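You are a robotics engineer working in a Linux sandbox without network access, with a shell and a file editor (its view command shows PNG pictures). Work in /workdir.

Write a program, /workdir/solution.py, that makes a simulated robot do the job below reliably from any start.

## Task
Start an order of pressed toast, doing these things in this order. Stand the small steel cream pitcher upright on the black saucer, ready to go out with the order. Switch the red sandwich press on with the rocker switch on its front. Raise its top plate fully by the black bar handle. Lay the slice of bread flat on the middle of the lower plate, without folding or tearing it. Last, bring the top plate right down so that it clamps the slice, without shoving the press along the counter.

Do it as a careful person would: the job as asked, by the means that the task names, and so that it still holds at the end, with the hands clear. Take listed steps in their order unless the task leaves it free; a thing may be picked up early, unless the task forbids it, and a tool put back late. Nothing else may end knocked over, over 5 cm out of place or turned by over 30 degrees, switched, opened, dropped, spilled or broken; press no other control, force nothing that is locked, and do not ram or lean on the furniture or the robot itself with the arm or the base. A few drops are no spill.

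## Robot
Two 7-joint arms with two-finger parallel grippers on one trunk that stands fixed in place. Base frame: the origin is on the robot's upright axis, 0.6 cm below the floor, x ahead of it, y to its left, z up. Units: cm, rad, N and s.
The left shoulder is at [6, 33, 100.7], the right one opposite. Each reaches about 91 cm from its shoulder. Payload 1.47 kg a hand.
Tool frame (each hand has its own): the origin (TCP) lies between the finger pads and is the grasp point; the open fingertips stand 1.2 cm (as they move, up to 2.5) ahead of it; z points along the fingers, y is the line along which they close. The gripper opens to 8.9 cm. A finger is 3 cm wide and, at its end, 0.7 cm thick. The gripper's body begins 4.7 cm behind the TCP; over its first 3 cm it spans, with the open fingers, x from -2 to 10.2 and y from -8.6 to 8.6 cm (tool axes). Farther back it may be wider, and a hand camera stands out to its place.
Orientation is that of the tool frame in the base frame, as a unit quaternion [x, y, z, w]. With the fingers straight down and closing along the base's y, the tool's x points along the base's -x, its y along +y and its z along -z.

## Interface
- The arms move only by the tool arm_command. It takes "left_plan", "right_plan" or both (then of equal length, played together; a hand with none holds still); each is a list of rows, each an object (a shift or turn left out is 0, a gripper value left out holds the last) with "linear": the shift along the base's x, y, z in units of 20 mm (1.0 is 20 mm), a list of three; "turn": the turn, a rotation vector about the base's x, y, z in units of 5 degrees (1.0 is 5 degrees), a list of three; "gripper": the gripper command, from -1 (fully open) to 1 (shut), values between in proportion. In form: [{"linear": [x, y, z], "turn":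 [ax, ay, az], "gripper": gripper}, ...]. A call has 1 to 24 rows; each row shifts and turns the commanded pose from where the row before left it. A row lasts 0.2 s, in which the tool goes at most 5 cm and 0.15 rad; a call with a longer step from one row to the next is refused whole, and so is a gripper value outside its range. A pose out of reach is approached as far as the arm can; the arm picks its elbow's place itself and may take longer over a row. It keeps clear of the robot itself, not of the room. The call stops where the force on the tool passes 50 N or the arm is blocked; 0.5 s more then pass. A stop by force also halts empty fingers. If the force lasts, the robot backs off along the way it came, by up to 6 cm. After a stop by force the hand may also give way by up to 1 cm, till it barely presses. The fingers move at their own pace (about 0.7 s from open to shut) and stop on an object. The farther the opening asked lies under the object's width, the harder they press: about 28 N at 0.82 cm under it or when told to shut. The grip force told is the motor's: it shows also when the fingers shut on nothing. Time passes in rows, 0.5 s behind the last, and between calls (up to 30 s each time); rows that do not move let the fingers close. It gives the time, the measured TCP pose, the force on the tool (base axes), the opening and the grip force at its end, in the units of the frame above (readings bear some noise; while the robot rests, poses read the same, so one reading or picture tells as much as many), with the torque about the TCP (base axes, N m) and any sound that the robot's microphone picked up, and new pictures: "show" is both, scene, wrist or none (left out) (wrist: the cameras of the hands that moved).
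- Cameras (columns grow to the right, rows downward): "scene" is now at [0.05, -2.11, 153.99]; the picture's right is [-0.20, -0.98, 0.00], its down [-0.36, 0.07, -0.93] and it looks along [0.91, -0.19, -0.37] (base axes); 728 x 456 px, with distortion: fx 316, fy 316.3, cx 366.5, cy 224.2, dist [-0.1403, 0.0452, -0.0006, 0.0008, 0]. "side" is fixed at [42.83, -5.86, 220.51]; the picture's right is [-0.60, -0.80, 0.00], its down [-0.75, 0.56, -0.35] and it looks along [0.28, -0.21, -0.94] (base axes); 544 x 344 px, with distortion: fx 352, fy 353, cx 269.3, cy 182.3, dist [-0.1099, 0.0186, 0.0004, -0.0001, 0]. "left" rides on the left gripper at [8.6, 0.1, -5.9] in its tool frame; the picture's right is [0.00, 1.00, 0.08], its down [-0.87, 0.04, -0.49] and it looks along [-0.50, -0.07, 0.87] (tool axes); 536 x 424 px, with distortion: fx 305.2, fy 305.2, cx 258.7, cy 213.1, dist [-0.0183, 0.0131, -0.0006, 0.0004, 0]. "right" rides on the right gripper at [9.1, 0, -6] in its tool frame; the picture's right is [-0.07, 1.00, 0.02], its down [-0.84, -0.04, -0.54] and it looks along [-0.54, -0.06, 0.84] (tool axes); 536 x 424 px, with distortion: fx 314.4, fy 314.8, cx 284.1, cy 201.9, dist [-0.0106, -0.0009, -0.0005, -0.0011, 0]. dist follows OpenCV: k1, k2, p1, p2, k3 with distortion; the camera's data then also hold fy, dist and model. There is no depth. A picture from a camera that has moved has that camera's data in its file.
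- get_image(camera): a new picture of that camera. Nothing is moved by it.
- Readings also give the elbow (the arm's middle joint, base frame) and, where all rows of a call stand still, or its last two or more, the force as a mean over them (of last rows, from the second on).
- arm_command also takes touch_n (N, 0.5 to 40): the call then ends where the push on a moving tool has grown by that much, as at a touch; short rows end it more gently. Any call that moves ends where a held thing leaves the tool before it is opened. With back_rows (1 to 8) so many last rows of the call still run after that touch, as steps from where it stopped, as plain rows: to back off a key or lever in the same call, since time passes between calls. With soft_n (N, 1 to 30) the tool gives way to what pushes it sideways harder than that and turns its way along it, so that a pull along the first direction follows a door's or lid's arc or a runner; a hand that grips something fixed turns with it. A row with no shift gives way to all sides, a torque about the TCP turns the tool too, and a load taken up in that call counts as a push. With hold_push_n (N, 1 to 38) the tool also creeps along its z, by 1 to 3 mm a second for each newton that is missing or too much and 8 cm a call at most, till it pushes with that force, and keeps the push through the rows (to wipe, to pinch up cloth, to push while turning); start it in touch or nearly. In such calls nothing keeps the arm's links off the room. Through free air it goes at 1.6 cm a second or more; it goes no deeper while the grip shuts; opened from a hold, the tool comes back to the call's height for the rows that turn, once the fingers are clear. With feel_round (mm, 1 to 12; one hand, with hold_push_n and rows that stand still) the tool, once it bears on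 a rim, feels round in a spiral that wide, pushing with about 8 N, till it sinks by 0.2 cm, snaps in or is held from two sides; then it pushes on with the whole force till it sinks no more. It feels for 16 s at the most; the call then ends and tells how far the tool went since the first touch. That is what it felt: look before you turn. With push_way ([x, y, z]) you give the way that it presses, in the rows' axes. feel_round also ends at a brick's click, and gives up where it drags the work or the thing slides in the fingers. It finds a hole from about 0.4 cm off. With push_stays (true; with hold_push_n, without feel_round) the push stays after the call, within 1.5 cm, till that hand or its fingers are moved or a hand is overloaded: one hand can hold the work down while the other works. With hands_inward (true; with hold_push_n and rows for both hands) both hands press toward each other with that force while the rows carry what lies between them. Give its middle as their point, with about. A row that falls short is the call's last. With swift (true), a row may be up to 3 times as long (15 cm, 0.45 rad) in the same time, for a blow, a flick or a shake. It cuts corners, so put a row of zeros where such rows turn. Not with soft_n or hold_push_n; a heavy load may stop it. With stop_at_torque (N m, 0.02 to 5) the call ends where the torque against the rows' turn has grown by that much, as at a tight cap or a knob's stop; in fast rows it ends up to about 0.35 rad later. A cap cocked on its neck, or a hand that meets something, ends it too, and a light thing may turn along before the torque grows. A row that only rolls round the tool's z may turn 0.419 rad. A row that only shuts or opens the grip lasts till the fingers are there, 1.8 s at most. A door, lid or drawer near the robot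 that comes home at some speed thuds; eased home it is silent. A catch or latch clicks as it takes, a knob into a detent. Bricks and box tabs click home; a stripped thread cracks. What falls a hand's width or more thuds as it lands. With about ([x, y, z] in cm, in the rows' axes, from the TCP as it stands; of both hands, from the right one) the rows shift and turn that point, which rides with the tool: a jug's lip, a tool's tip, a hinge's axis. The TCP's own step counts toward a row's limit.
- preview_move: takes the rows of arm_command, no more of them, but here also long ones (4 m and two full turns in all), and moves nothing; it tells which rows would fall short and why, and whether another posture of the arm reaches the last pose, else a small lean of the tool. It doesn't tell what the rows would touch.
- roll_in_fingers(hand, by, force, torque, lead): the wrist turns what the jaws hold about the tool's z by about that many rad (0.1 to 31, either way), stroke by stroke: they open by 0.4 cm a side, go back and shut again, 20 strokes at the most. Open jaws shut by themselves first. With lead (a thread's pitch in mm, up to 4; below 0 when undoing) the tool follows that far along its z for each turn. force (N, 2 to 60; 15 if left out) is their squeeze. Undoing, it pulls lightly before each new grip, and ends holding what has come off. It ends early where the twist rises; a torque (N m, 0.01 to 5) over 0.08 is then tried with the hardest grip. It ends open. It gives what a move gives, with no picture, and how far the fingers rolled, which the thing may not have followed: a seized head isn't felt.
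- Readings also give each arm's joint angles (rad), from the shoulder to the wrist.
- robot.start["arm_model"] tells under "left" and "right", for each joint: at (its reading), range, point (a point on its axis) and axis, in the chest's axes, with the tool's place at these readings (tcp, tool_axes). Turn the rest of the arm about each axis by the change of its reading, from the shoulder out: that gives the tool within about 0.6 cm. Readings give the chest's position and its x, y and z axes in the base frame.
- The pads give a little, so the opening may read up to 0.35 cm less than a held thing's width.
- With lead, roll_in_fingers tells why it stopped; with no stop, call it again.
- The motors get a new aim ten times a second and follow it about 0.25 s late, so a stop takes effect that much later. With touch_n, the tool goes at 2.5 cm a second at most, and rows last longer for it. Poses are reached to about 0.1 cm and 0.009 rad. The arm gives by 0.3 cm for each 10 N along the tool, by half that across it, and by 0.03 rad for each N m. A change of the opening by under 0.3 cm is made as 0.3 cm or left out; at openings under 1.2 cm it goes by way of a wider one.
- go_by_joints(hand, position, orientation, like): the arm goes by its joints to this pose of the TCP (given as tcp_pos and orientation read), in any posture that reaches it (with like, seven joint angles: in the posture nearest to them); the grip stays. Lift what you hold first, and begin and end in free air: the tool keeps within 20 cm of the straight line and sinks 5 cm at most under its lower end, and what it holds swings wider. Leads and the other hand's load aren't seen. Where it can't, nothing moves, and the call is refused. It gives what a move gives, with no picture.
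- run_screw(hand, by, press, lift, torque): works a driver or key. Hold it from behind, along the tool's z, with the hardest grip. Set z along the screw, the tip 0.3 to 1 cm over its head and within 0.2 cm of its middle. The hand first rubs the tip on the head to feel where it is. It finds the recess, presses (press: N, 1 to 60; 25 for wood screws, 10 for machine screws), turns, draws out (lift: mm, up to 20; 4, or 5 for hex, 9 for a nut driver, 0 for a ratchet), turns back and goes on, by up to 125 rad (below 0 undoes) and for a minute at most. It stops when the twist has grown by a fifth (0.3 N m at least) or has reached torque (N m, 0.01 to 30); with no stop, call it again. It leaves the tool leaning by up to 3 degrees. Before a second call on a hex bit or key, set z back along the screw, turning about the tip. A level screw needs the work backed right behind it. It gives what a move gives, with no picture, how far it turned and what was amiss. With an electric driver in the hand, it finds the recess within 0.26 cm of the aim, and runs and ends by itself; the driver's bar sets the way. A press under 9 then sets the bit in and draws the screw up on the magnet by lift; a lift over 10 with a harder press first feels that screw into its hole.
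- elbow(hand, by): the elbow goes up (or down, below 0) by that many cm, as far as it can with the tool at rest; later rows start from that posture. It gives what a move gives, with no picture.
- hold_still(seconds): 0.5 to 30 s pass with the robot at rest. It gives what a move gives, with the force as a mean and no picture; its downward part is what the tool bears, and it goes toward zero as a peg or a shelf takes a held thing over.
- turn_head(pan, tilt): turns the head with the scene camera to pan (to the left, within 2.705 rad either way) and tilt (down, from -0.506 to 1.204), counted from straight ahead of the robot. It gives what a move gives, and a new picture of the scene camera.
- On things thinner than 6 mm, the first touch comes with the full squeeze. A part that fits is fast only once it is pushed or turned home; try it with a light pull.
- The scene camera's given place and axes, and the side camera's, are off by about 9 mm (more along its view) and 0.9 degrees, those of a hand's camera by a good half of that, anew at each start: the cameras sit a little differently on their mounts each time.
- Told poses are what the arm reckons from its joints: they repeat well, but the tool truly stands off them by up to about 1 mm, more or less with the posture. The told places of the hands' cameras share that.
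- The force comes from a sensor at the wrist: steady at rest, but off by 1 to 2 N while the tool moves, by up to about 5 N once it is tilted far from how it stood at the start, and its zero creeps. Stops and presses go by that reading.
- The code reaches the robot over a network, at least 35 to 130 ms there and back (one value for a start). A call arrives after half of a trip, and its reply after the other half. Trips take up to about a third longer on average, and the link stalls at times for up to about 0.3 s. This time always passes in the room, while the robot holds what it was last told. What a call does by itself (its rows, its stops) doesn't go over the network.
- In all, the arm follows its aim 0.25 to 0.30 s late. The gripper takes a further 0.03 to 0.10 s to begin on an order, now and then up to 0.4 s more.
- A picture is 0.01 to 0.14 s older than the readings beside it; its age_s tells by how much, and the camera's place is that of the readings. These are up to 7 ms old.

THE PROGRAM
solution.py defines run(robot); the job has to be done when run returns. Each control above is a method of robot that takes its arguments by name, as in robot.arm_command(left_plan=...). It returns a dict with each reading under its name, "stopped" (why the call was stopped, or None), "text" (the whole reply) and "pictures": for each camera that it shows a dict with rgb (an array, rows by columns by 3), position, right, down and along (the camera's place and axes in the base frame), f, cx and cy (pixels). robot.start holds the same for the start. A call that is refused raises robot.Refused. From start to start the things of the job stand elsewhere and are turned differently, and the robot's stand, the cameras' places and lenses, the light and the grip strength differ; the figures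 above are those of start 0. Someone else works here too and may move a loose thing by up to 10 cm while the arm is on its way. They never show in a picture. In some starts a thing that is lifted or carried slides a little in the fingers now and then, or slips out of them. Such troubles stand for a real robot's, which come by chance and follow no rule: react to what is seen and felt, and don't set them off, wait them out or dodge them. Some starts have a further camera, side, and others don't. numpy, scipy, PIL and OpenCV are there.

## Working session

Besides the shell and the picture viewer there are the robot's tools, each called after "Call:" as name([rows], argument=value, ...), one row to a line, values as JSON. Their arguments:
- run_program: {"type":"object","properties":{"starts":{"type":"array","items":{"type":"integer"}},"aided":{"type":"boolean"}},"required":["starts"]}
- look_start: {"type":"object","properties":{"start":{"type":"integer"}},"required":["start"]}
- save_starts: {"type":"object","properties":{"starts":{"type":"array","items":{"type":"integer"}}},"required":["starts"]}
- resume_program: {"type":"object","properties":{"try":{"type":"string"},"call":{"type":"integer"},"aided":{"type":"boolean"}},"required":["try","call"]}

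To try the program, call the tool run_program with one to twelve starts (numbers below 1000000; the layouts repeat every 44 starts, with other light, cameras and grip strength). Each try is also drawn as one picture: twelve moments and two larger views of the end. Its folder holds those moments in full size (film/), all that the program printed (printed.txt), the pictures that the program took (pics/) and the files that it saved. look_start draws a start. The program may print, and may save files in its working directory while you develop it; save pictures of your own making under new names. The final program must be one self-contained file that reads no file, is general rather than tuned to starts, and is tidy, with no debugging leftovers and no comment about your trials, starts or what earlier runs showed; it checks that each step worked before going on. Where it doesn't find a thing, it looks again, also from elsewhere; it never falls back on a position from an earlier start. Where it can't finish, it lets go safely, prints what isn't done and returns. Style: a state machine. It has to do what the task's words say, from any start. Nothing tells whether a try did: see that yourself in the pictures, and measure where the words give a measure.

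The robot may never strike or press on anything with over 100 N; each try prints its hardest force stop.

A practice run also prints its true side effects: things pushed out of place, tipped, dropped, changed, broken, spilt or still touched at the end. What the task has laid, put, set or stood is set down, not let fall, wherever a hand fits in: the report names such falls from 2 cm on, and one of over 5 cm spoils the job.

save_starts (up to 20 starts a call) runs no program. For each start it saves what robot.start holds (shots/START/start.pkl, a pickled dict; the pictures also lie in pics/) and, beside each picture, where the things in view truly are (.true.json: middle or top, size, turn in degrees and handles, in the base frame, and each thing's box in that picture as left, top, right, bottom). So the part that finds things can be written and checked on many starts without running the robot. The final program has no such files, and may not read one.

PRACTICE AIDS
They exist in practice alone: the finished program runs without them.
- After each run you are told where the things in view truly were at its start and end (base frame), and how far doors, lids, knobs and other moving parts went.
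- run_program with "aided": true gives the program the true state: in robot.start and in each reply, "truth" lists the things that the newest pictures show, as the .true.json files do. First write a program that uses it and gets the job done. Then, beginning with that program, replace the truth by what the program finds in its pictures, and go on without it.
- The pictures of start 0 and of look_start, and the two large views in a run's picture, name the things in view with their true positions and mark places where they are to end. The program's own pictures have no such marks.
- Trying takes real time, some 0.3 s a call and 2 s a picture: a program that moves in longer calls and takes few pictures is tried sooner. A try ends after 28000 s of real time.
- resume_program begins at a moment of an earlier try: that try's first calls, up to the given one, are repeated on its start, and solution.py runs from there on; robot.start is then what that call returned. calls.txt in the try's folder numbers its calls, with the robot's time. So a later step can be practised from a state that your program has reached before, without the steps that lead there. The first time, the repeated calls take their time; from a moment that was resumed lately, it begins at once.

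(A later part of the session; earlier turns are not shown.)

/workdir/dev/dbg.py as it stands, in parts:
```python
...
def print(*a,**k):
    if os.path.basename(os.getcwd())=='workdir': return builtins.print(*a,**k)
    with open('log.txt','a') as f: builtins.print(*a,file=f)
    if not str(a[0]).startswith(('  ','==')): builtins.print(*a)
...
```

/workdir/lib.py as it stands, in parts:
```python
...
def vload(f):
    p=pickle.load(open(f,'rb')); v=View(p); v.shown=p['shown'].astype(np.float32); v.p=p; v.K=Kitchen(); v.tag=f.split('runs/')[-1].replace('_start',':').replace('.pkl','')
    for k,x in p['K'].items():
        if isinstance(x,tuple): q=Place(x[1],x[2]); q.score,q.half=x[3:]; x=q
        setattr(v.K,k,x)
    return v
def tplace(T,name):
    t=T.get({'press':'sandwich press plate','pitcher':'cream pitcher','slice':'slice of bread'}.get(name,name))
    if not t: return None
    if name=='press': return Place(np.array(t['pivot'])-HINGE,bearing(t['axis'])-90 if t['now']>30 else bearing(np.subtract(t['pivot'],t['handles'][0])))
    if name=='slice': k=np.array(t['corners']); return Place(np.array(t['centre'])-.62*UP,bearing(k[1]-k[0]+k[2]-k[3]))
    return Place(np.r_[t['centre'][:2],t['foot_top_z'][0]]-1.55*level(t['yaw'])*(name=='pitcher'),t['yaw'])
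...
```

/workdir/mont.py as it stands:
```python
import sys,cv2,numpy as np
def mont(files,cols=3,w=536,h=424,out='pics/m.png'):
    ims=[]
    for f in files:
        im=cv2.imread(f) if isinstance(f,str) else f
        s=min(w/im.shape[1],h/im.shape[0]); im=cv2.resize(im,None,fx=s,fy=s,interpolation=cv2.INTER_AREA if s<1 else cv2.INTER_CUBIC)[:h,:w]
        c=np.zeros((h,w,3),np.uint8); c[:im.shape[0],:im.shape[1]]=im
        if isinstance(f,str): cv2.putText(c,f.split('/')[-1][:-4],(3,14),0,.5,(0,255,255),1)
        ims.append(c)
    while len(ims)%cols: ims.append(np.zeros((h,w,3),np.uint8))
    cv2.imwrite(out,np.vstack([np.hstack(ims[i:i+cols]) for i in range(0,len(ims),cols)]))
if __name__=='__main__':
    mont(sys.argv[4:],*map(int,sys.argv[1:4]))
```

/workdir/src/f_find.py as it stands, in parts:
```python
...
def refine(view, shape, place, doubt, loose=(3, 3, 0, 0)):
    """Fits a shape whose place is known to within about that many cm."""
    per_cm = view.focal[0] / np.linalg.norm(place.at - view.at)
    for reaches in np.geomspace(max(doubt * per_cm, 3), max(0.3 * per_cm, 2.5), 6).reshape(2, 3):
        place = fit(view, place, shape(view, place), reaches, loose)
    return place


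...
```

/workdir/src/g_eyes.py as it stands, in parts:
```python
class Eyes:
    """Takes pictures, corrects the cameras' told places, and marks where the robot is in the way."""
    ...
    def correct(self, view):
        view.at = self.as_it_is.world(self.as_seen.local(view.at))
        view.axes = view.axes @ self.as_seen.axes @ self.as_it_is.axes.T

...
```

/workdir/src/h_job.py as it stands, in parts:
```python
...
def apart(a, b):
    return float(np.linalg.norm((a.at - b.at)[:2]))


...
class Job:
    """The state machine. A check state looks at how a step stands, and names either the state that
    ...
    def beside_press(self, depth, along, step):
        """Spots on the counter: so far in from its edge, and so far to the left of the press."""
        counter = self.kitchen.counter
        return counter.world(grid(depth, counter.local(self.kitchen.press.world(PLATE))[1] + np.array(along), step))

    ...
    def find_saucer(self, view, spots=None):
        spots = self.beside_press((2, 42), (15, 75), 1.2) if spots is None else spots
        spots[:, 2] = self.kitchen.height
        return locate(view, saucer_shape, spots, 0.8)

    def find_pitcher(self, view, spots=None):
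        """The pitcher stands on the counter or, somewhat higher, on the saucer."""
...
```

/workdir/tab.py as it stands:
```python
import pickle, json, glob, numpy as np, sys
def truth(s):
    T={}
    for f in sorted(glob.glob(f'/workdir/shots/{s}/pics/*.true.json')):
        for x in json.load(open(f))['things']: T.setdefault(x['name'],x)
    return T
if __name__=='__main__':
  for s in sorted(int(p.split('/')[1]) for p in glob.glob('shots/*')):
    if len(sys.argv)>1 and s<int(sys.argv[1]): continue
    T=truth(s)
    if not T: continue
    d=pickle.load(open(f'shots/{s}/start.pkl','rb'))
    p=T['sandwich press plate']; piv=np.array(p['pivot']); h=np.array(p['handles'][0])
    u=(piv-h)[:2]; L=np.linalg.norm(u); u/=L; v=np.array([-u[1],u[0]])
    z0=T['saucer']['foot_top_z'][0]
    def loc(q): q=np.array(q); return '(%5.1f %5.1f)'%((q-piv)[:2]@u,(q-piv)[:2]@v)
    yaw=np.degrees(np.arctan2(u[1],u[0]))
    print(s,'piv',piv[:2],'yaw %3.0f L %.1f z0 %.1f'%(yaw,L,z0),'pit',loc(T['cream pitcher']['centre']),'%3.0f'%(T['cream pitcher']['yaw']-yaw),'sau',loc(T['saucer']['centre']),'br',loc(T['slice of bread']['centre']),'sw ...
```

```bash
cd /workdir && sed -n 401,760p src/h_job.py
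```

```text
        inward = level(heading)
        screens = [solids[name] for name in ("bar", "right stay", "left stay", "top plate")]
        screens.append(drum(press.world(ROCKER), 0.8, 0, 2))
        for spot, aside, pitch, roll in itertools.product(spots, range(-60, 61, 10), range(5, 61, 5), range(-120, 121, 15)):
            axes = tool_frame(heading + aside, pitch, roll)
            tips = SHUT_TIPS @ axes.T
            second, first = np.argsort(tips @ inward)[-2:]
            touching = press.world(spot) - tips[first]
            away = touching - inward - 7 * axes[:, 2]
            if (tips[first] - tips[second]) @ inward > 0.3:
                blind = watched is not None and not in_sight(away + axes @ HAND_CAMERA, press.world(watched), screens)
                poses = [(away, axes), (touching - inward, axes), (touching + 0.2 * inward - sink * UP, axes)]
                ways.append((np.linalg.norm(spot - spots[0]) + blind + 1.5 * (abs(aside) > 50), poses, None))
                ways[-1]=(*ways[-1][:2],(aside,pitch,roll)) #DBG
        return self.body.choose(ways, [(0, solids, ())] + [(0, solids, ("press", "top plate"))] * 2)[:2]

    def switch_on(self):
        """Pushes the rocker's lower half, and again a little lower or higher, till it clicks or the lamp is seen lit."""
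        press = self.kitchen.press = self.measure_press()
        hand, (away, near, _) = self.reach_to_push([ROCKER], press.yaw, 0.3, LAMP)
        for higher in (0, -0.2, 0.25):
            try:
                clicked = self.push_rocker(hand, near[0] + higher * UP, near[1])
            finally:
                self.body.glide(hand, [away])
            if lamp_is_lit(self.eyes.hand(hand), press) or clicked:
                self.done = 2
                return self.check_raised
        self.body.give_up("the rocker does not go over")

    def push_rocker(self, hand, position, axes):
        """Pushes in and down, the way the rocker turns, and tells whether it clicked.
        Pushed straight in, a stiff one would shove the press."""
        body, inward = self.body, self.kitchen.press.axes[:, 0]
        body.move(hand, [(position, axes)], step=0.5, touch_n=5)
        self.touch(hand, inward, 1.9, 0.1)
        if (body.pose(hand)[0] - position) @ inward < 0.35:
            body.give_up("the hand met something short of the rocker")
        for _ in range(4):
            if not body.heard("click"):
                body.glide(hand, body.shifted(hand, 0.2 * (inward - UP)), step=0.15)
                print('   pushed',round(.2*_+.2,1),body.force(hand)@self.kitchen.press.axes,(body.pose(hand)[0]-position)@self.kitchen.press.axes) #DBG
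        clicked = body.heard("click")
        body.glide(hand, [(np.r_[position[:2], body.pose(hand)[0][2]], axes)])
        return clicked

    def check_raised(self):
        kitchen = self.kitchen
        self.see_plate()
        kitchen.press = self.measure_press()
        print('   headroom',kitchen.headroom().round(1),'overreach',self.overreach(0).round(1)) #DBG
        if not kitchen.raised and kitchen.headroom() < 2.5 and self.visits[self.shift_press] < 3:
            kitchen.counter.at = find_tray(self.look_at(kitchen.counter.world((38, 8, 0)), 40), kitchen.counter)
            print('   headroom',kitchen.headroom().round(1),'knob',kitchen.counter.local(D['T'].get('oat ring knob',{}).get('pivot',UP))) #DBG
            if kitchen.headroom() < 0.1:
                return self.shift_press
        if not kitchen.raised and self.overreach(0) > 0.25 and self.visits[self.draw_press] < 2:
            return self.draw_press
        if kitchen.raised < FULLY_RAISED:
            return self.raise_plate
        self.done = 3
        return self.check_slice

    def shift_press(self):
        """Where the top plate would strike the dispenser, the press's back is first eased aside by the little
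        that frees it. Under that load the hand lags behind its aim, so it goes by its readings."""
        body, press = self.body, self.kitchen.press
        left, far = press.axes[:, 1], min(0.4 - self.kitchen.headroom(), 2.5) / 1.2
        hand, (away, near, _) = self.reach_to_push(RIGHT_FLANK, press.yaw + 90)
        try:
            body.move(hand, [near], step=0.5, touch_n=5)
            self.touch(hand, left, 2.2)
            touched = body.pose(hand)[0]
            while (body.pose(hand)[0] - touched) @ left < far:
                if np.linalg.norm(body.force(hand)) > 30:
                    raise Trouble("the press does not give")
                body.move(hand, body.shifted(hand, 0.2 * left), lag=3.5)
                print('   ease',far,(body.pose(hand)[0]-touched)@press.axes,body.force(hand)@press.axes) #DBG
        finally:
            body.glide(hand, [near, away], step=1.5)
        return self.check_raised

    def raised_bar(self):
        return self.kitchen.press.world(swung(BAR + xyz(0, BAR_SIDES, 0), FULLY_RAISED))

    def overreach(self, nearer):
        """By how much the raised bar would be beyond both hands' reach, were the press that much nearer."""
        bar = self.raised_bar() - nearer * self.kitchen.press.axes[:, 0]
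        return min(np.linalg.norm(bar - arm.shoulder, axis=1).min() for arm in self.body.arms.values()) - BAR_REACH

    def draw_press(self):
        """Where the bar could not be fetched down again, the press is first drawn nearer by the little that is lacking."""
        body, nearer = self.body, min(np.arange(0.3, 3.1, 0.1), key=lambda nearer: abs(self.overreach(nearer)))
        pull = -(nearer + GIVE_IN_PULL) * self.kitchen.press.axes[:, 0]
        with self.holding_bar(0, sides=(0,)) as (hand, _):
            body.move(hand, body.shifted(hand, pull), step=0.2, touch_n=30)
            print('   drawn',nearer,body.force(hand)) #DBG
        return self.check_raised

    def bar_ways(self, end, sides=BAR_SIDES):
        """Ways to take the bar and to bring the top plate to that angle, and their stages."""
        solids, angles, ways = self.kitchen.solids, np.linspace(self.kitchen.raised, end, 5), []
        easy = itertools.product(sides, (20, 35, 50), (-15, 0, 10, 25, 40), (90, -90), (0, -15, 15, -35, 35), (0.5, 1.4))
        stretched = itertools.product(sides, (20,), (-15, -8, -2), (90, -90), range(-48, 49, 6), (1.9, 2.3))
        for style in itertools.chain(easy, stretched):
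            side, low, high, _, skew, short = style
            grasp = functools.partial(by_bar, self.kitchen.press, *style)
            poses = [grasp(angle) for angle in angles]
            before, after = [(position - 6 * axes[:, 2], axes) for position, axes in (poses[0], poses[-1])]
            ways.append(((low - high + abs(skew) + 3 * abs(side)) / 100 + 2 * short, [before, *poses, after], grasp))
        return ways, ([(BAR_FREE, solids(), ()), (BAR_FREE, solids(), ("bar",))]
                      + [(BAR_CAGED, solids(max(a, b)), ("bar",)) for a, b in zip(angles, angles[1:])]
                      + [(BAR_FREE, solids(end), ("bar",))])

    @contextlib.contextmanager
    def holding_bar(self, end, sides=BAR_SIDES):
        """Takes the bar in a grasp that can bring the top plate to that angle; afterwards lets go and draws back."""
        body = self.body
        hand, poses, grasp = body.choose(*self.bar_ways(end, sides))
        try:
            body.move(hand, poses[1:2], step=0.5, touch_n=6)
            body.grip(hand, BAR_HELD)
            self.check_hold(hand, 1.95, 2.7)
            yield hand, grasp
        finally:
            body.grip(hand, BAR_FREE)
            body.glide(hand, body.shifted(hand, -6 * body.aim[hand][1][:, 2]), step=1.2)

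    def bar_angle(self, hand, grasp):
        return min(np.arange(0, 100.5, 0.5), key=lambda angle: np.linalg.norm(grasp(angle)[0] - self.body.aim[hand][0]))

    def swing(self, hand, grasp, end):
        """Low down the plate's weight keeps the bar on the lower finger, and the grip is loose; higher up the
        bar is held, and pressed lightly toward the hinge so that the press stays on its feet."""
        body = self.body
        now = self.bar_angle(hand, grasp)
        stops = np.unique(np.clip((0, HELD_ABOVE, STRETCHED_ABOVE, FULLY_RAISED), *sorted((now, end))))[::1 if now < end else -1]
        for a, b in zip(stops, stops[1:]):
            body.grip(hand, BAR_HELD if max(a, b) > HELD_ABOVE else BAR_CAGED)
            push = {}
            if HELD_ABOVE < max(a, b) <= STRETCHED_ABOVE:
                self.check_hold(hand, 1.95, 2.7)
                push = {"hold_push_n": 1.5, "push_way": [0, 0, -1]}
            body.move(hand, map(grasp, np.linspace(a, b, int(abs(b - a) / 2.5) + 2)[1:]), **push)
            peek(self,hand,'arc'); print('   arc',a,b,D['T'].get('sandwich press plate',{}).get('now'),body.force(hand)@self.kitchen.press.axes,body.aim[hand][0]-grasp(b)[0]) #DBG

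    def swing_plate(self, end):
        """Swings the top plate to that angle. Should that fail where the plate would fall,
        it is eased down before letting go."""
        with self.holding_bar(end) as (hand, grasp):
            try:
                self.swing(hand, grasp, end)
            except Trouble:
                now = self.bar_angle(hand, grasp)
                if min(now, end) < BALANCED + 8:
                    self.body.grip(hand, BAR_CAGED)
                    self.body.glide(hand, map(grasp, np.linspace(now, RESTING, int(now / 2.5) + 2)), touch_n=15)
                raise
        self.kitchen.raised = FULLY_RAISED * (end > BALANCED)

    def raise_plate(self):
        """Past its balance the plate leans back onto its stop, should the arm not reach all the way with ease."""
        self.swing_plate(min(98, 96 - 2 * self.overreach(0)))
        return self.check_raised

    def check_slice(self):
        """Measures the slice from above; it has to lie spread out in the middle of the lower plate."""
        kitchen = self.kitchen
        if kitchen.bread.score < SLICE_SEEN:
            kitchen.bread = self.seek("slice", self.find_bread, SLICE_SEEN)
        view = self.look_at(kitchen.bread.at, 26)
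        if self.over_plate(kitchen.bread.at):
            press = self.find_press_below(view)
            found('press',press) #DBG
            kitchen.press = press if press.score > 0.55 else self.measure_press()
        bread = kitchen.bread = self.find_bread(view, around(kitchen.bread, 11, 0.9))
        found('slice',bread) #DBG
        if bread.score < SLICE_SEEN:
            self.miss(view, "the slice")
        if not self.over_plate(bread.at):
            return self.lay_slice if self.overhangs(bread) else self.slide_to_edge
        if apart(bread, Place(kitchen.press.world(PLATE))) > 1.6:
            return self.centre_slice
        if bread.half.min() < 4.3:
            self.miss(view, "the slice spread out")
        self.done = 4
        return self.lower_plate

    def overhangs(self, bread):
        """Whether the slice lies square to the counter's edge, and far enough over it to be pinched."""
        counter = self.kitchen.counter
        return (abs(wrap(bread.yaw - counter.yaw, 90)) < 12
                and bread.half.mean() - counter.local(bread.at)[0] > OVERHANG - 0.5
                and bool(self.body.plan(*self.carry_ways(bread))))

    def slide(self, goals, forward):
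        """Slides the slice to one of these (cost, place) with two fingertips resting on it that far ahead of its middle."""
        kitchen, body, bread = self.kitchen, self.body, self.kitchen.bread
        solids, ways = kitchen.solids(), []

        def poses_for(start, goal, heading, pitch):
            spin = turn(UP, wrap(start.yaw - goal.yaw, 180))
            axes = tool_frame(heading, pitch)
            offset = forward + (BREAD_THICKNESS - 0.35 + 1.2 * cos(pitch)) * UP - lead(BREAD_PUSHED) * axes[:, 2]
            first, last = (start.at + spin @ offset, spin @ axes), (goal.at + offset, axes)
            return [(first[0] - 12 * first[1][:, 2], first[1]), first, last, (last[0] - 12 * axes[:, 2], axes)]

        for (cost, goal), aside, pitch in itertools.product(goals, range(-180, 180, 30), (90, 75, 60)):
            style = goal, kitchen.counter.yaw + aside, pitch
            ways.append((cost + (90 - pitch) / 20 + abs(sin(aside)), poses_for(bread, *style), style))
        hand, _, style = body.choose(ways, [(BREAD_PUSHED, solids, ("counter", "press"))] * 4)
        seen = self.find_bread(self.eyes.hand(hand), around(bread, 5, 0.8))
        found('slice',seen) #DBG
        if seen.score < SLICE_SEEN or apart(seen, bread) > 2.5 or abs(wrap(seen.yaw - bread.yaw, 90)) > 20:
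            raise Trouble("the slice is not where it was")
        poses = poses_for(Place(seen.at, bread.yaw + wrap(seen.yaw - bread.yaw, 90)), *style)
        try:
            body.move(hand, [poses[0], (poses[1][0] + 1.5 * UP, poses[1][1])], step=2.5)
            body.glide(hand, poses[1:2], step=0.4, touch_n=5)
            body.move(hand, poses[2:3], step=1, swing=0.1)
            print('   slid',body.force(hand)) #DBG
        finally:
            body.glide(hand, body.shifted(hand, UP) + body.shifted(hand, poses[3][0] - poses[2][0]), step=2.5)
        kitchen.bread = self.find_bread(self.eyes.hand(hand), around(style[0], 5, 0.8))
        found('slice',kitchen.bread) #DBG
        if kitchen.bread.score < SLICE_SEEN or apart(kitchen.bread, style[0]) > 1.5:
            raise Trouble("the slice did not follow the fingers")

    def gap_round(self, crust):
        """How near these points of the slice come to the things on the counter."""
        solids = self.kitchen.solids()
        return min(solids[name](crust).min() for name in ("press", "saucer", "kettle"))

    def carry_ways(self, bread):
        """Ways to pinch the slice where it overhangs the edge and to lay it on the plate, and their stages.
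        Each notes where the slice is to be put back on the counter, should it slip."""
        kitchen, counter = self.kitchen, self.kitchen.counter
        along = counter.local(bread.at)[1]
        half = bread.half[int(abs(wrap(bread.yaw - counter.yaw, 180)) > 45)]
        solids, crust, ways = kitchen.solids(), bread.world(slab(UP, bread.half, 1.5)), []
        room = next(far for far in range(8) if far == 7 or self.gap_round(crust + (far + 2) * counter.axes[:, 0]) < 0)
        styles = itertools.product(range(-45, 46, 15), (20, 28), (90, -90), range(-75, 76, 15), {room, min(room, 3)})
        for aside, pitch, roll, turned, inward in styles:
            heading, laying = counter.yaw + aside, kitchen.press.yaw + turned
            ahead, onward = level(heading), level(laying)
            under, scooped = (0.1 + OVERHANG * sin(pitch)) * UP, 5.6 * sin(pitch) * (UP + 0.2 * ahead)
            tip = counter.world((-0.25 - 1.5 * abs(sin(aside)), along - 2.5 * sin(aside), 0))
            inside = tip + inward * counter.axes[:, 0]
            middle = (bread.at - tip) @ turn(UP, heading) + (0.1, 0, 0)
            free = middle[0] + half * (1 + 0.3 * abs(sin(2 * aside)))
            far_edge = kitchen.press.world(PLATE) - turn(UP, laying) @ middle + free * onward
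            arc = [far_edge + free * (sin(slope) * UP - cos(slope) * onward) for slope in (68, 48, 27, 6)]
            poses = [by_lower_tip(tip - 4 * ahead + 8 * UP, heading, 35, roll, BREAD_FREE),
                     by_lower_tip(tip - 4.5 * ahead - under, heading, pitch, roll, BREAD_FREE),
                     by_lower_tip(tip - under, heading, pitch, roll, BREAD_FREE),
                     by_lower_tip(tip + scooped, heading, pitch, roll, BREAD_FREE),
                     by_lower_tip(tip + scooped, heading, pitch, roll, BREAD_HELD),
                     by_lower_tip(inside + 4 * UP, heading, 36, roll, BREAD_HELD),
                     by_lower_tip(inside + (free + 1.5) * UP + 5.5 * ahead, heading, 56, roll, BREAD_HELD),
                     by_lower_tip(inside + (free + 8) * UP + 8 * counter.axes[:, 0], heading, 56, roll, BREAD_HELD),
                     by_lower_tip(arc[0] + 2.5 * UP, laying, 55, roll, BREAD_HELD),
                     *(by_lower_tip(point, laying, steep, roll, BREAD_HELD) for point, steep in zip(arc, (55, 50, 44))),
                     *letting_go(arc[-1], laying, roll)]
            cost = (aside / 25) ** 2 + (pitch - 20) / 12 + abs(turned - aside) / 150 - inward / 5
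            ways.append((cost, poses, (inside + 1.9 * UP, heading, roll)))
        return ways, ([(BREAD_FREE, solids, ("counter",))] * 4 + [(BREAD_HELD, solids, ("counter", "press"))] * 9
                      + [(BREAD_LOOSE, solids, ("press",))] * 4)

    def slide_to_edge(self):
        """The slice is too limp to be taken across; it is slid partly over the edge, to be taken by its faces."""
        kitchen, counter = self.kitchen, self.kitchen.counter
        bread, goals = kitchen.bread, []
        for along, side in itertools.product((0, -3, 3, -6, 6), (0, 1)):
            spot = counter.world((bread.half[side] - OVERHANG, counter.local(bread.at)[1] + along, 0))
            goal = Place(spot, counter.yaw + 90 * side)
            goal.half, spin = bread.half, wrap(goal.yaw - bread.yaw, 180)
            passed = [Place(bread.at + part * (spot - bread.at), bread.yaw + part * spin) for part in np.linspace(0.2, 1, 9)]
            crusts = np.array([place.world(slab(UP, bread.half, 1.5)) for place in passed])
            if abs(spin) < 60:
                goals.append((abs(along) / 20 + abs(spin) / 60 + 2 * np.exp(-self.gap_round(crusts)), goal))
        planned = ((cost + plan[0], goal) for cost, goal in sorted(goals, key=lambda g: g[0])
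                   for plan in self.body.plan(*self.carry_ways(goal))[:1])
        self.slide(list(itertools.islice(planned, 3)), 1.0 * counter.axes[:, 0])
        return self.lay_slice

    def lay_slice(self):
        """Scoops the overhang up till it lies flat on the lower finger and pinches it, pushes the slice back
        from the edge, lifts it till it hangs, lands its far edge on the plate and lowers the rest."""
        kitchen, body = self.kitchen, self.body
        hand, poses, on_counter = body.choose(*self.carry_ways(kitchen.bread))
        seen = self.find_bread(self.eyes.hand(hand), around(kitchen.bread, 4, 0.8))
        found('slice',seen) #DBG
        if seen.score < SLICE_SEEN or apart(seen, kitchen.bread) > 1.5:
            raise Trouble("the slice is not where it was")
        self.pinch(hand, poses[:5])
        for k, step in zip(range(5, 9), (1, 1, 2, 2)):
            stopped = body.glide(hand, [poses[k]], step=step, swing=0.07 * step)
            if k==6: peek(self,hand,'up') #DBG
            if stopped or body.squeeze(hand) < 0.3:
                self.put_slice_down(hand, poses[k - 1:4:-1] + letting_go(*on_counter))
                body.give_up(stopped or "the slice is not between the fingers")
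        self.put_slice_down(hand, poses[9:])
        kitchen.bread.at = kitchen.press.world(PLATE)
        return self.check_slice

    def pinch(self, hand, poses):
        """Takes the overhang between the fingers, a little tighter each time till it is held."""
        body, (above, before, under, scooped, shut) = self.body, poses
        try:
            body.move(hand, [before], step=1.5)
            body.glide(hand, [under], step=0.5, touch_n=4)
            body.move(hand, [(under[0] + 2 * UP, under[1]), scooped], step=0.6)
        except Trouble:
            body.glide(hand, [before, above], step=1)
            raise
        for opening in BREAD_HELD - np.array([0, 0.04, 0.1, 0.2]):
            body.glide(hand, [shut], opening=BREAD_LOOSE)
            body.grip(hand, opening)
            body.grip(hand, opening)
            peek(self,hand,'shut') #DBG
            if body.squeeze(hand) > 1.05:
                return

    def put_slice_down(self, hand, poses):
        body, (*down, opened, steep, out, away) = self.body, poses
        for pose in down:
            if body.glide(hand, [pose], step=0.8):
                body.glide(hand, [pose], step=0.8, touch_n=5)
        body.glide(hand, [opened], opening=BREAD_LOOSE)
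        body.glide(hand, [steep, out], step=0.6)
        body.glide(hand, [away], step=2)

    def centre_slice(self):
        self.slide([(0, Place(self.kitchen.press.world(PLATE), self.kitchen.bread.yaw))], np.zeros(3))
        return self.check_slice

    def lower_plate(self):
        self.swing_plate(RESTING)
        return self.check_lowered

    def check_lowered(self):
        self.see_plate()
        if self.kitchen.raised:
            self.kitchen.press = self.measure_press()
            return self.lower_plate
        self.done = 5
        return None


def run(robot):
    Job(robot).run()
```

```bash
cd /workdir && cat t40.py; cat lib.py; cat dry.py; cat src/g_eyes.py; ls runs | tail -30; ls shots | head -60 | tr '\n' ' '
```

```text
from lib import *
import multiprocessing, os
fs=[]
for d in sorted(glob.glob('runs/03[789]*')+glob.glob('runs/04[2-9]*')+glob.glob('runs/054*')):
    c=sorted(glob.glob(d+'/v*_check_pitcher_[lr]*'))
    fs+=c[:1]+c[1:][-1:]+sorted(glob.glob(d+'/v*_move_pitcher_[lr]*'))[:1]
def sharpen(v,p):
    best=max((refine(v,pitcher_shape,Place(p.at+s),.3,(3,3,.3,0)) for s in np.vstack([0*UP,ring(.7,0,6)])),key=lambda q:q.score)
    ray=best.at+PITCHER_HEIGHT*UP-v.at
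    best.at+=(p.at[2]-best.at[2])*ray/ray[2]
    return best
def one(f):
    v=vload(f); T=v.p['truth']; K=v.K
    t=tplace(T,'pitcher')
    if not t: return None
    j=Job.__new__(Job); j.kitchen=K; K.saucer=tplace(T,'saucer') or K.saucer
    p=j.find_pitcher(v,around(K.pitcher,11,.5) if 'check' in f else around(K.pitcher,3,.4)); q=sharpen(v,p)
    s=around(K.pitcher,14,.7); s=s[np.linalg.norm((s-t.at)[:,:2],axis=1)>8]; n=j.find_pitcher(v,s)
    return v.tag,np.array([apart(p,t),p.score,apart(q,t),q.score,n.score,sharpen(v,n).score])
with multiprocessing.Pool(2) as P: R=[r for r in P.map(one,fs) if r]
A=np.array([r[1] for r in R]); print(len(A)); print(np.percentile(A,[0,2,10,50,90,98,100],axis=0))
for r in R:
    if max(r[1][[0,2]])>.65 or min(r[1][[1,3]])<.45: print(*r)
import glob
for _f in sorted(glob.glob('/workdir/src/*.py')): exec(compile(open(_f).read(),_f,'exec'))
import pickle, json, sys, time
from mont import mont
from tab import truth
from dev.cam import load
def start(s): return pickle.load(open(f'/workdir/shots/{s}/start.pkl','rb'))
np.set_printoptions(precision=2,suppress=True,linewidth=170)
CAL11={'left':np.array([.38,-.36,-.1]),'right':np.array([-.4,.37,-.42])}
def v11(f):
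    f=glob.glob('/workdir/runs/'+f[:3]+'_start11/v'+f[3:]+'*')[0]; p=pickle.load(open(f,'rb')); v=View(p); v.p=p
    if 'pose' in p:
        v.at=v.at-p['pose'][1]@CAL11['left' if 'left' in f else 'right']; b=hand_balls(p['opening']); v.hide(p['pose'][0]+b[:,:3]@p['pose'][1].T,b[:,3]+.5)
    return v
def draw(v,things,k=2,crop=None):
    im=cv2.resize((255*(v.rgb[:,:,::-1]/255.)**.8*(.6+.4*v.shown[...,None])).astype(np.uint8),None,fx=k,fy=k,interpolation=cv2.INTER_CUBIC)
    allp=[]
    for P in things:
        for p in (v.pixels(P)+.5)*k:
            if np.abs(p).max()<1e4: cv2.circle(im,tuple(p.astype(int)),1 if k>1.5 else 0,(0,255,0),-1); allp.append(p)
    if crop and allp:
        a=np.clip(np.min(allp,0)-crop,0,np.array(im.shape[1::-1])-10).astype(int); b=np.maximum(np.max(allp,0)+crop,10).astype(int); im=im[a[1]:b[1],a[0]:b[0]]
    return im
def head(s):
    d=start(s); v=View(d['pictures']['scene'])
    for h in HANDS:
        c,r=Arm(d['arm_model'][h],np.array(d['chest position'])).balls(np.array([d[h+'_joint angles']]),OPEN); v.hide(c[0],r+1.2)
    return v
def tplaces(T):
    z0=T['saucer']['foot_top_z'][0]; p=T['sandwich press plate']; o={}
    o['press']=Place(p['pivot'][:2]+[z0],bearing(np.subtract(p['pivot'],p['handles'][0])))
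    c=T['cream pitcher']; o['pitcher']=Place(np.r_[c['centre'][:2],z0]-1.55*level(c['yaw']),c['yaw'])
    for n,m in(('saucer','saucer'),('bowl','bowl'),('bread','slice of bread')):
        if m in T: o[n]=Place(T[m]['centre'][:2]+[z0])
    k=np.array(T['slice of bread']['corners']); o['bread'].yaw=bearing(k[1]-k[0]+k[2]-k[3])
    return o
def vload(f):
    p=pickle.load(open(f,'rb')); v=View(p); v.shown=p['shown'].astype(np.float32); v.p=p; v.K=Kitchen(); v.tag=f.split('runs/')[-1].replace('_start',':').replace('.pkl','')
    for k,x in p['K'].items():
        if isinstance(x,tuple): q=Place(x[1],x[2]); q.score,q.half=x[3:]; x=q
        setattr(v.K,k,x)
    return v
def tplace(T,name):
    t=T.get({'press':'sandwich press plate','pitcher':'cream pitcher','slice':'slice of bread'}.get(name,name))
    if not t: return None
    if name=='press': return Place(np.array(t['pivot'])-HINGE,bearing(t['axis'])-90 if t['now']>30 else bearing(np.subtract(t['pivot'],t['handles'][0])))
    if name=='slice': k=np.array(t['corners']); return Place(np.array(t['centre'])-.62*UP,bearing(k[1]-k[0]+k[2]-k[3]))
    return Place(np.r_[t['centre'][:2],t['foot_top_z'][0]]-1.55*level(t['yaw'])*(name=='pitcher'),t['yaw'])
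def label(im,t,w=400):
    im=cv2.resize(im,None,fx=w/im.shape[1],fy=w/im.shape[1],interpolation=cv2.INTER_AREA); cv2.putText(im,t,(3,14),0,.45,(0,255,255),1); return im
"""Dry run of the planning of all states on the known layouts."""
from lib import *
from fake import Fake
import os, multiprocessing, io, contextlib
exec(open('/workdir/dev/dbg.py').read())
KK=pickle.load(open('/workdir/kitchens.pkl','rb'))
def one(s):
  out=io.StringIO()
  with contextlib.redirect_stdout(out):
    f=Fake(s); j=Job(f); K=j.kitchen; b=j.body
    for n,(at,yaw) in KK[s].items(): p=Place(at,yaw); p.score=1; setattr(K,n,p)
    K.bread.half=np.array([5.7,5.2]); eye=np.array(f.start['pictures']['scene']['position'])
    class Stop(Exception): pass
    ch=b.choose
    def choose(ways,stages,hands=HANDS):
        h,po,n=ch(ways,stages,hands); b.glide(h,po[1:] or po); j.note=n; raise Stop
    b.choose=choose
    def go(name,fn):
        t=time.process_time(); print(name,end='')
        try: fn()
        except Stop: pass
        except Trouble as e: print(' TROUBLE',e)
        if time.process_time()-t>8: print('   slow',round(time.process_time()-t))
    print('START',s,'counter yaw',round(K.counter.yaw),'robot',K.counter.local((0,0,0))[:2].round())
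    for h in HANDS: go('settle',lambda:b.settle(h,K.solids(),eye,np.vstack([j.beside_press((0,61),(-35,56),30),j.raised_bar()])))
    only=os.environ.get('ONLY','')
    def go2(n,fn):
        if not only or n in only: go(n,fn)
    go2('look',j.measure_press); go2('feel',j.feel_counter); go2('pitch',j.check_pitcher); go2('pitch',j.move_pitcher)
    K.pitcher=Place(K.saucer.at+.9*UP,K.pitcher.yaw); j.measure_press=lambda:K.press
    go2('switch',j.switch_on); print('headroom',K.headroom().round(1)); K.headroom()<float(os.environ.get("HR",3.5)) and go2('turn',j.shift_press); j.overreach(0)>0 and go2('draw',j.draw_press); K.press=Place(K.press.world((-max(0,j.overreach(0)-.15)*1.06,0,0)),K.press.yaw); go2('raise',j.raise_plate); K.raised=100; go2('slide',j.slide_to_edge)
    if not callable(getattr(j,'note',len)) and isinstance(j.note[0],Place): K.bread=j.note[0]; go2('lay',j.lay_slice)
    K.bread=Place(K.press.world(PLATE)); K.bread.score=1; go2('check',j.check_slice); go2('lower',j.lower_plate); go('park\n',lambda:b.park(K.solids()))
if __name__=='__main__':
    with multiprocessing.Pool(os.cpu_count()) as p:
        for o in p.imap(one,[int(a) for a in sys.argv[1:]] or sorted(KK)): print(o.replace('np.float64','').replace('   chose',''),end='')
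class Eyes:
    """Takes pictures, corrects the cameras' told places, and marks where the robot is in the way."""

    def __init__(self, body):
        self.body = body
        self.shifts = {hand: [] for hand in HANDS}
        self.as_seen = self.as_it_is = Place((0, 0, 0))

    def correct(self, view):
        view.at = self.as_it_is.world(self.as_seen.local(view.at))
        view.axes = view.axes @ self.as_seen.axes @ self.as_it_is.axes.T

    def hide_arm(self, view, hand, margin):
        centres, radii = self.body.arms[hand].balls(self.body.joints(hand)[None], self.body.opening(hand))
        view.hide(centres[0], radii + margin)

    def head(self, toward=None):
        if toward is None:
            reply = self.body.call("get_image", camera="scene")
        else:
            reply = self.body.call("turn_head", pan=float(toward[0]), tilt=float(np.clip(toward[1], 0, 1.2)))
        view = View(reply["pictures"]["scene"])
        self.correct(view)
        for hand in HANDS:
            self.hide_arm(view, hand, 1.2)
        keep(view,'scene',self.body) #DBG
        return view

    def hand(self, hand, empty=True):
        view = View(self.body.call("get_image", camera=hand)["pictures"][hand])
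        (position, axes), opening = self.body.pose(hand), self.body.opening(hand)
        if empty and opening > 2.5 or not self.shifts[hand]:
            fingers = finger_shift(view, (position, axes), opening)
            self.shifts[hand].append((*fingers.at @ axes, fingers.score ** 8 + 1e-9))
            print('   fingers',hand,fingers.at@axes,round(fingers.score,2)) #DBG
        shifts = np.array(self.shifts[hand])
        view.at = view.at - axes @ np.average(shifts[:, :3], 0, shifts[:, 3])
        balls = hand_balls(opening)
        view.hide(position + balls[:, :3] @ axes.T, balls[:, 3] + 0.5)
        self.hide_arm(view, HANDS[hand == "left"], 1.2)
        keep(view,hand,self.body) #DBG
        return view

048_start88
048_start95
049_start182
049_start221
049_start223
049_start224
049_start225
049_start229
049_start232
049_start234
049_start235
049_start236
049_start238
049_start63
050_start235
051_start229
052_start235
053_start229
054_start229
054_start235
054_start236
054_start240
054_start241
054_start242
054_start243
054_start246
054_start249
054_start273
054_start275
054_start279
0 1 10 103 106 107 108 11 110 111 112 12 13 136 137 14 140 141 147 15 150 151 154 155 156 16 17 18 180 181 184 185 19 191 194 195 198 199 2 200 242 244 286 288 3 330 374 4 418 5 6 64 68 7 8 9 92 93 96 97 
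```

```bash
cd /workdir && export OMP_NUM_THREADS=1 OPENBLAS_NUM_THREADS=1; ls runs/054_start229 | head -50 | tr '\n' ' '; cat > t42.py <<'E'
from lib import *
import multiprocessing, os
ds=sorted(glob.glob('runs/03[789]*')+glob.glob('runs/04[2-9]*')+glob.glob('runs/054*'))
def one(d):
    fs=sorted(glob.glob(d+'/v*_align_scene*')); gs=sorted(glob.glob(d+'/v*_check_pitcher*'))
    if not fs or not gs: return
    v=vload(fs[-1]); T=v.p['truth']; K=vload(gs[0]).K
    t=tplace(T,'pitcher'); pr=tplace(T,'press')
    if not t or not pr: return
    seen=refine(v,press_shape,pr,3,(2,2,2,3))
    e=Eyes.__new__(Eyes); e.as_seen=seen; e.as_it_is=K.press; e.correct(v)
    j=Job.__new__(Job); j.kitchen=K
    K.saucer=j.find_saucer(v)
    p=j.find_pitcher(v)
    s=j.beside_press((2,45),(12,70),.7); s=s[np.linalg.norm((s-t.at)[:,:2],axis=1)>10]; n=j.find_pitcher(v,s)
    return v.tag,np.array([apart(p,t),p.score,n.score,apart(n,t),apart(K.saucer,tplace(T,'saucer')),K.saucer.score])
with multiprocessing.Pool(2) as P: R=[r for r in P.map(one,ds) if r]
A=np.array([r[1] for r in R]); print(len(A)); print(np.percentile(A,[0,2,10,50,90,98,100],axis=0))
for r in R:
    if r[1][0]>2.5 or r[1][1]<.5: print(*r)
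E
time python3 t42.py
```

```text
calls.txt film film.png log.txt pics printed.txt s000.pkl s007.pkl s010.pkl s019.pkl s022.pkl s035.pkl s039.pkl s055.pkl s062.pkl s078.pkl s085.pkl s087.pkl s095.pkl s117.pkl s120.pkl s135.pkl solution.py v01_survey_scene.pkl v02_align_scene.pkl v03_align_right.pkl v04_check_pitcher_right.pkl v05_move_pitcher_right.pkl v06_move_pitcher_right.pkl v07_check_pitcher_right.pkl v08_switch_on_right.pkl v09_switch_on_right.pkl v10_check_raised_scene.pkl v11_check_raised_right.pkl v12_check_raised_scene.pkl v13_check_raised_right.pkl v14_check_slice_right.pkl v15_slide_to_edge_right.pkl v16_slide_to_edge_right.pkl v17_lay_slice_right.pkl v18_shut_right.pkl v19_up_right.pkl v20_check_slice_right.pkl v21_check_lowered_scene.pkl 85
[[ 0.15  0.59  0.24 10.24  0.05  0.5 ]
 [ 0.17  0.63  0.26 11.35  0.09  0.59]
 [ 0.26  0.67  0.31 12.96  0.2   0.69]
 [ 0.59  0.73  0.41 23.29  0.49  0.76]
 [ 0.98  0.77  0.54 30.05  0.89  0.84]
 [ 2.82  0.79  0.57 43.42  3.11  0.87]
 [ 3.29  0.8   0.6  47.24  3.69  0.91]]
046:119/v02_align_scene [ 3.29  0.77  0.5  17.21  3.69  0.52]
047:118/v02_align_scene [ 2.68  0.65  0.5  17.56  2.51  0.62]
047:119/v02_align_scene [ 3.13  0.76  0.51 17.34  3.62  0.5 ]
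real	0m19.671s
user	0m34.617s
sys	0m2.459s
```

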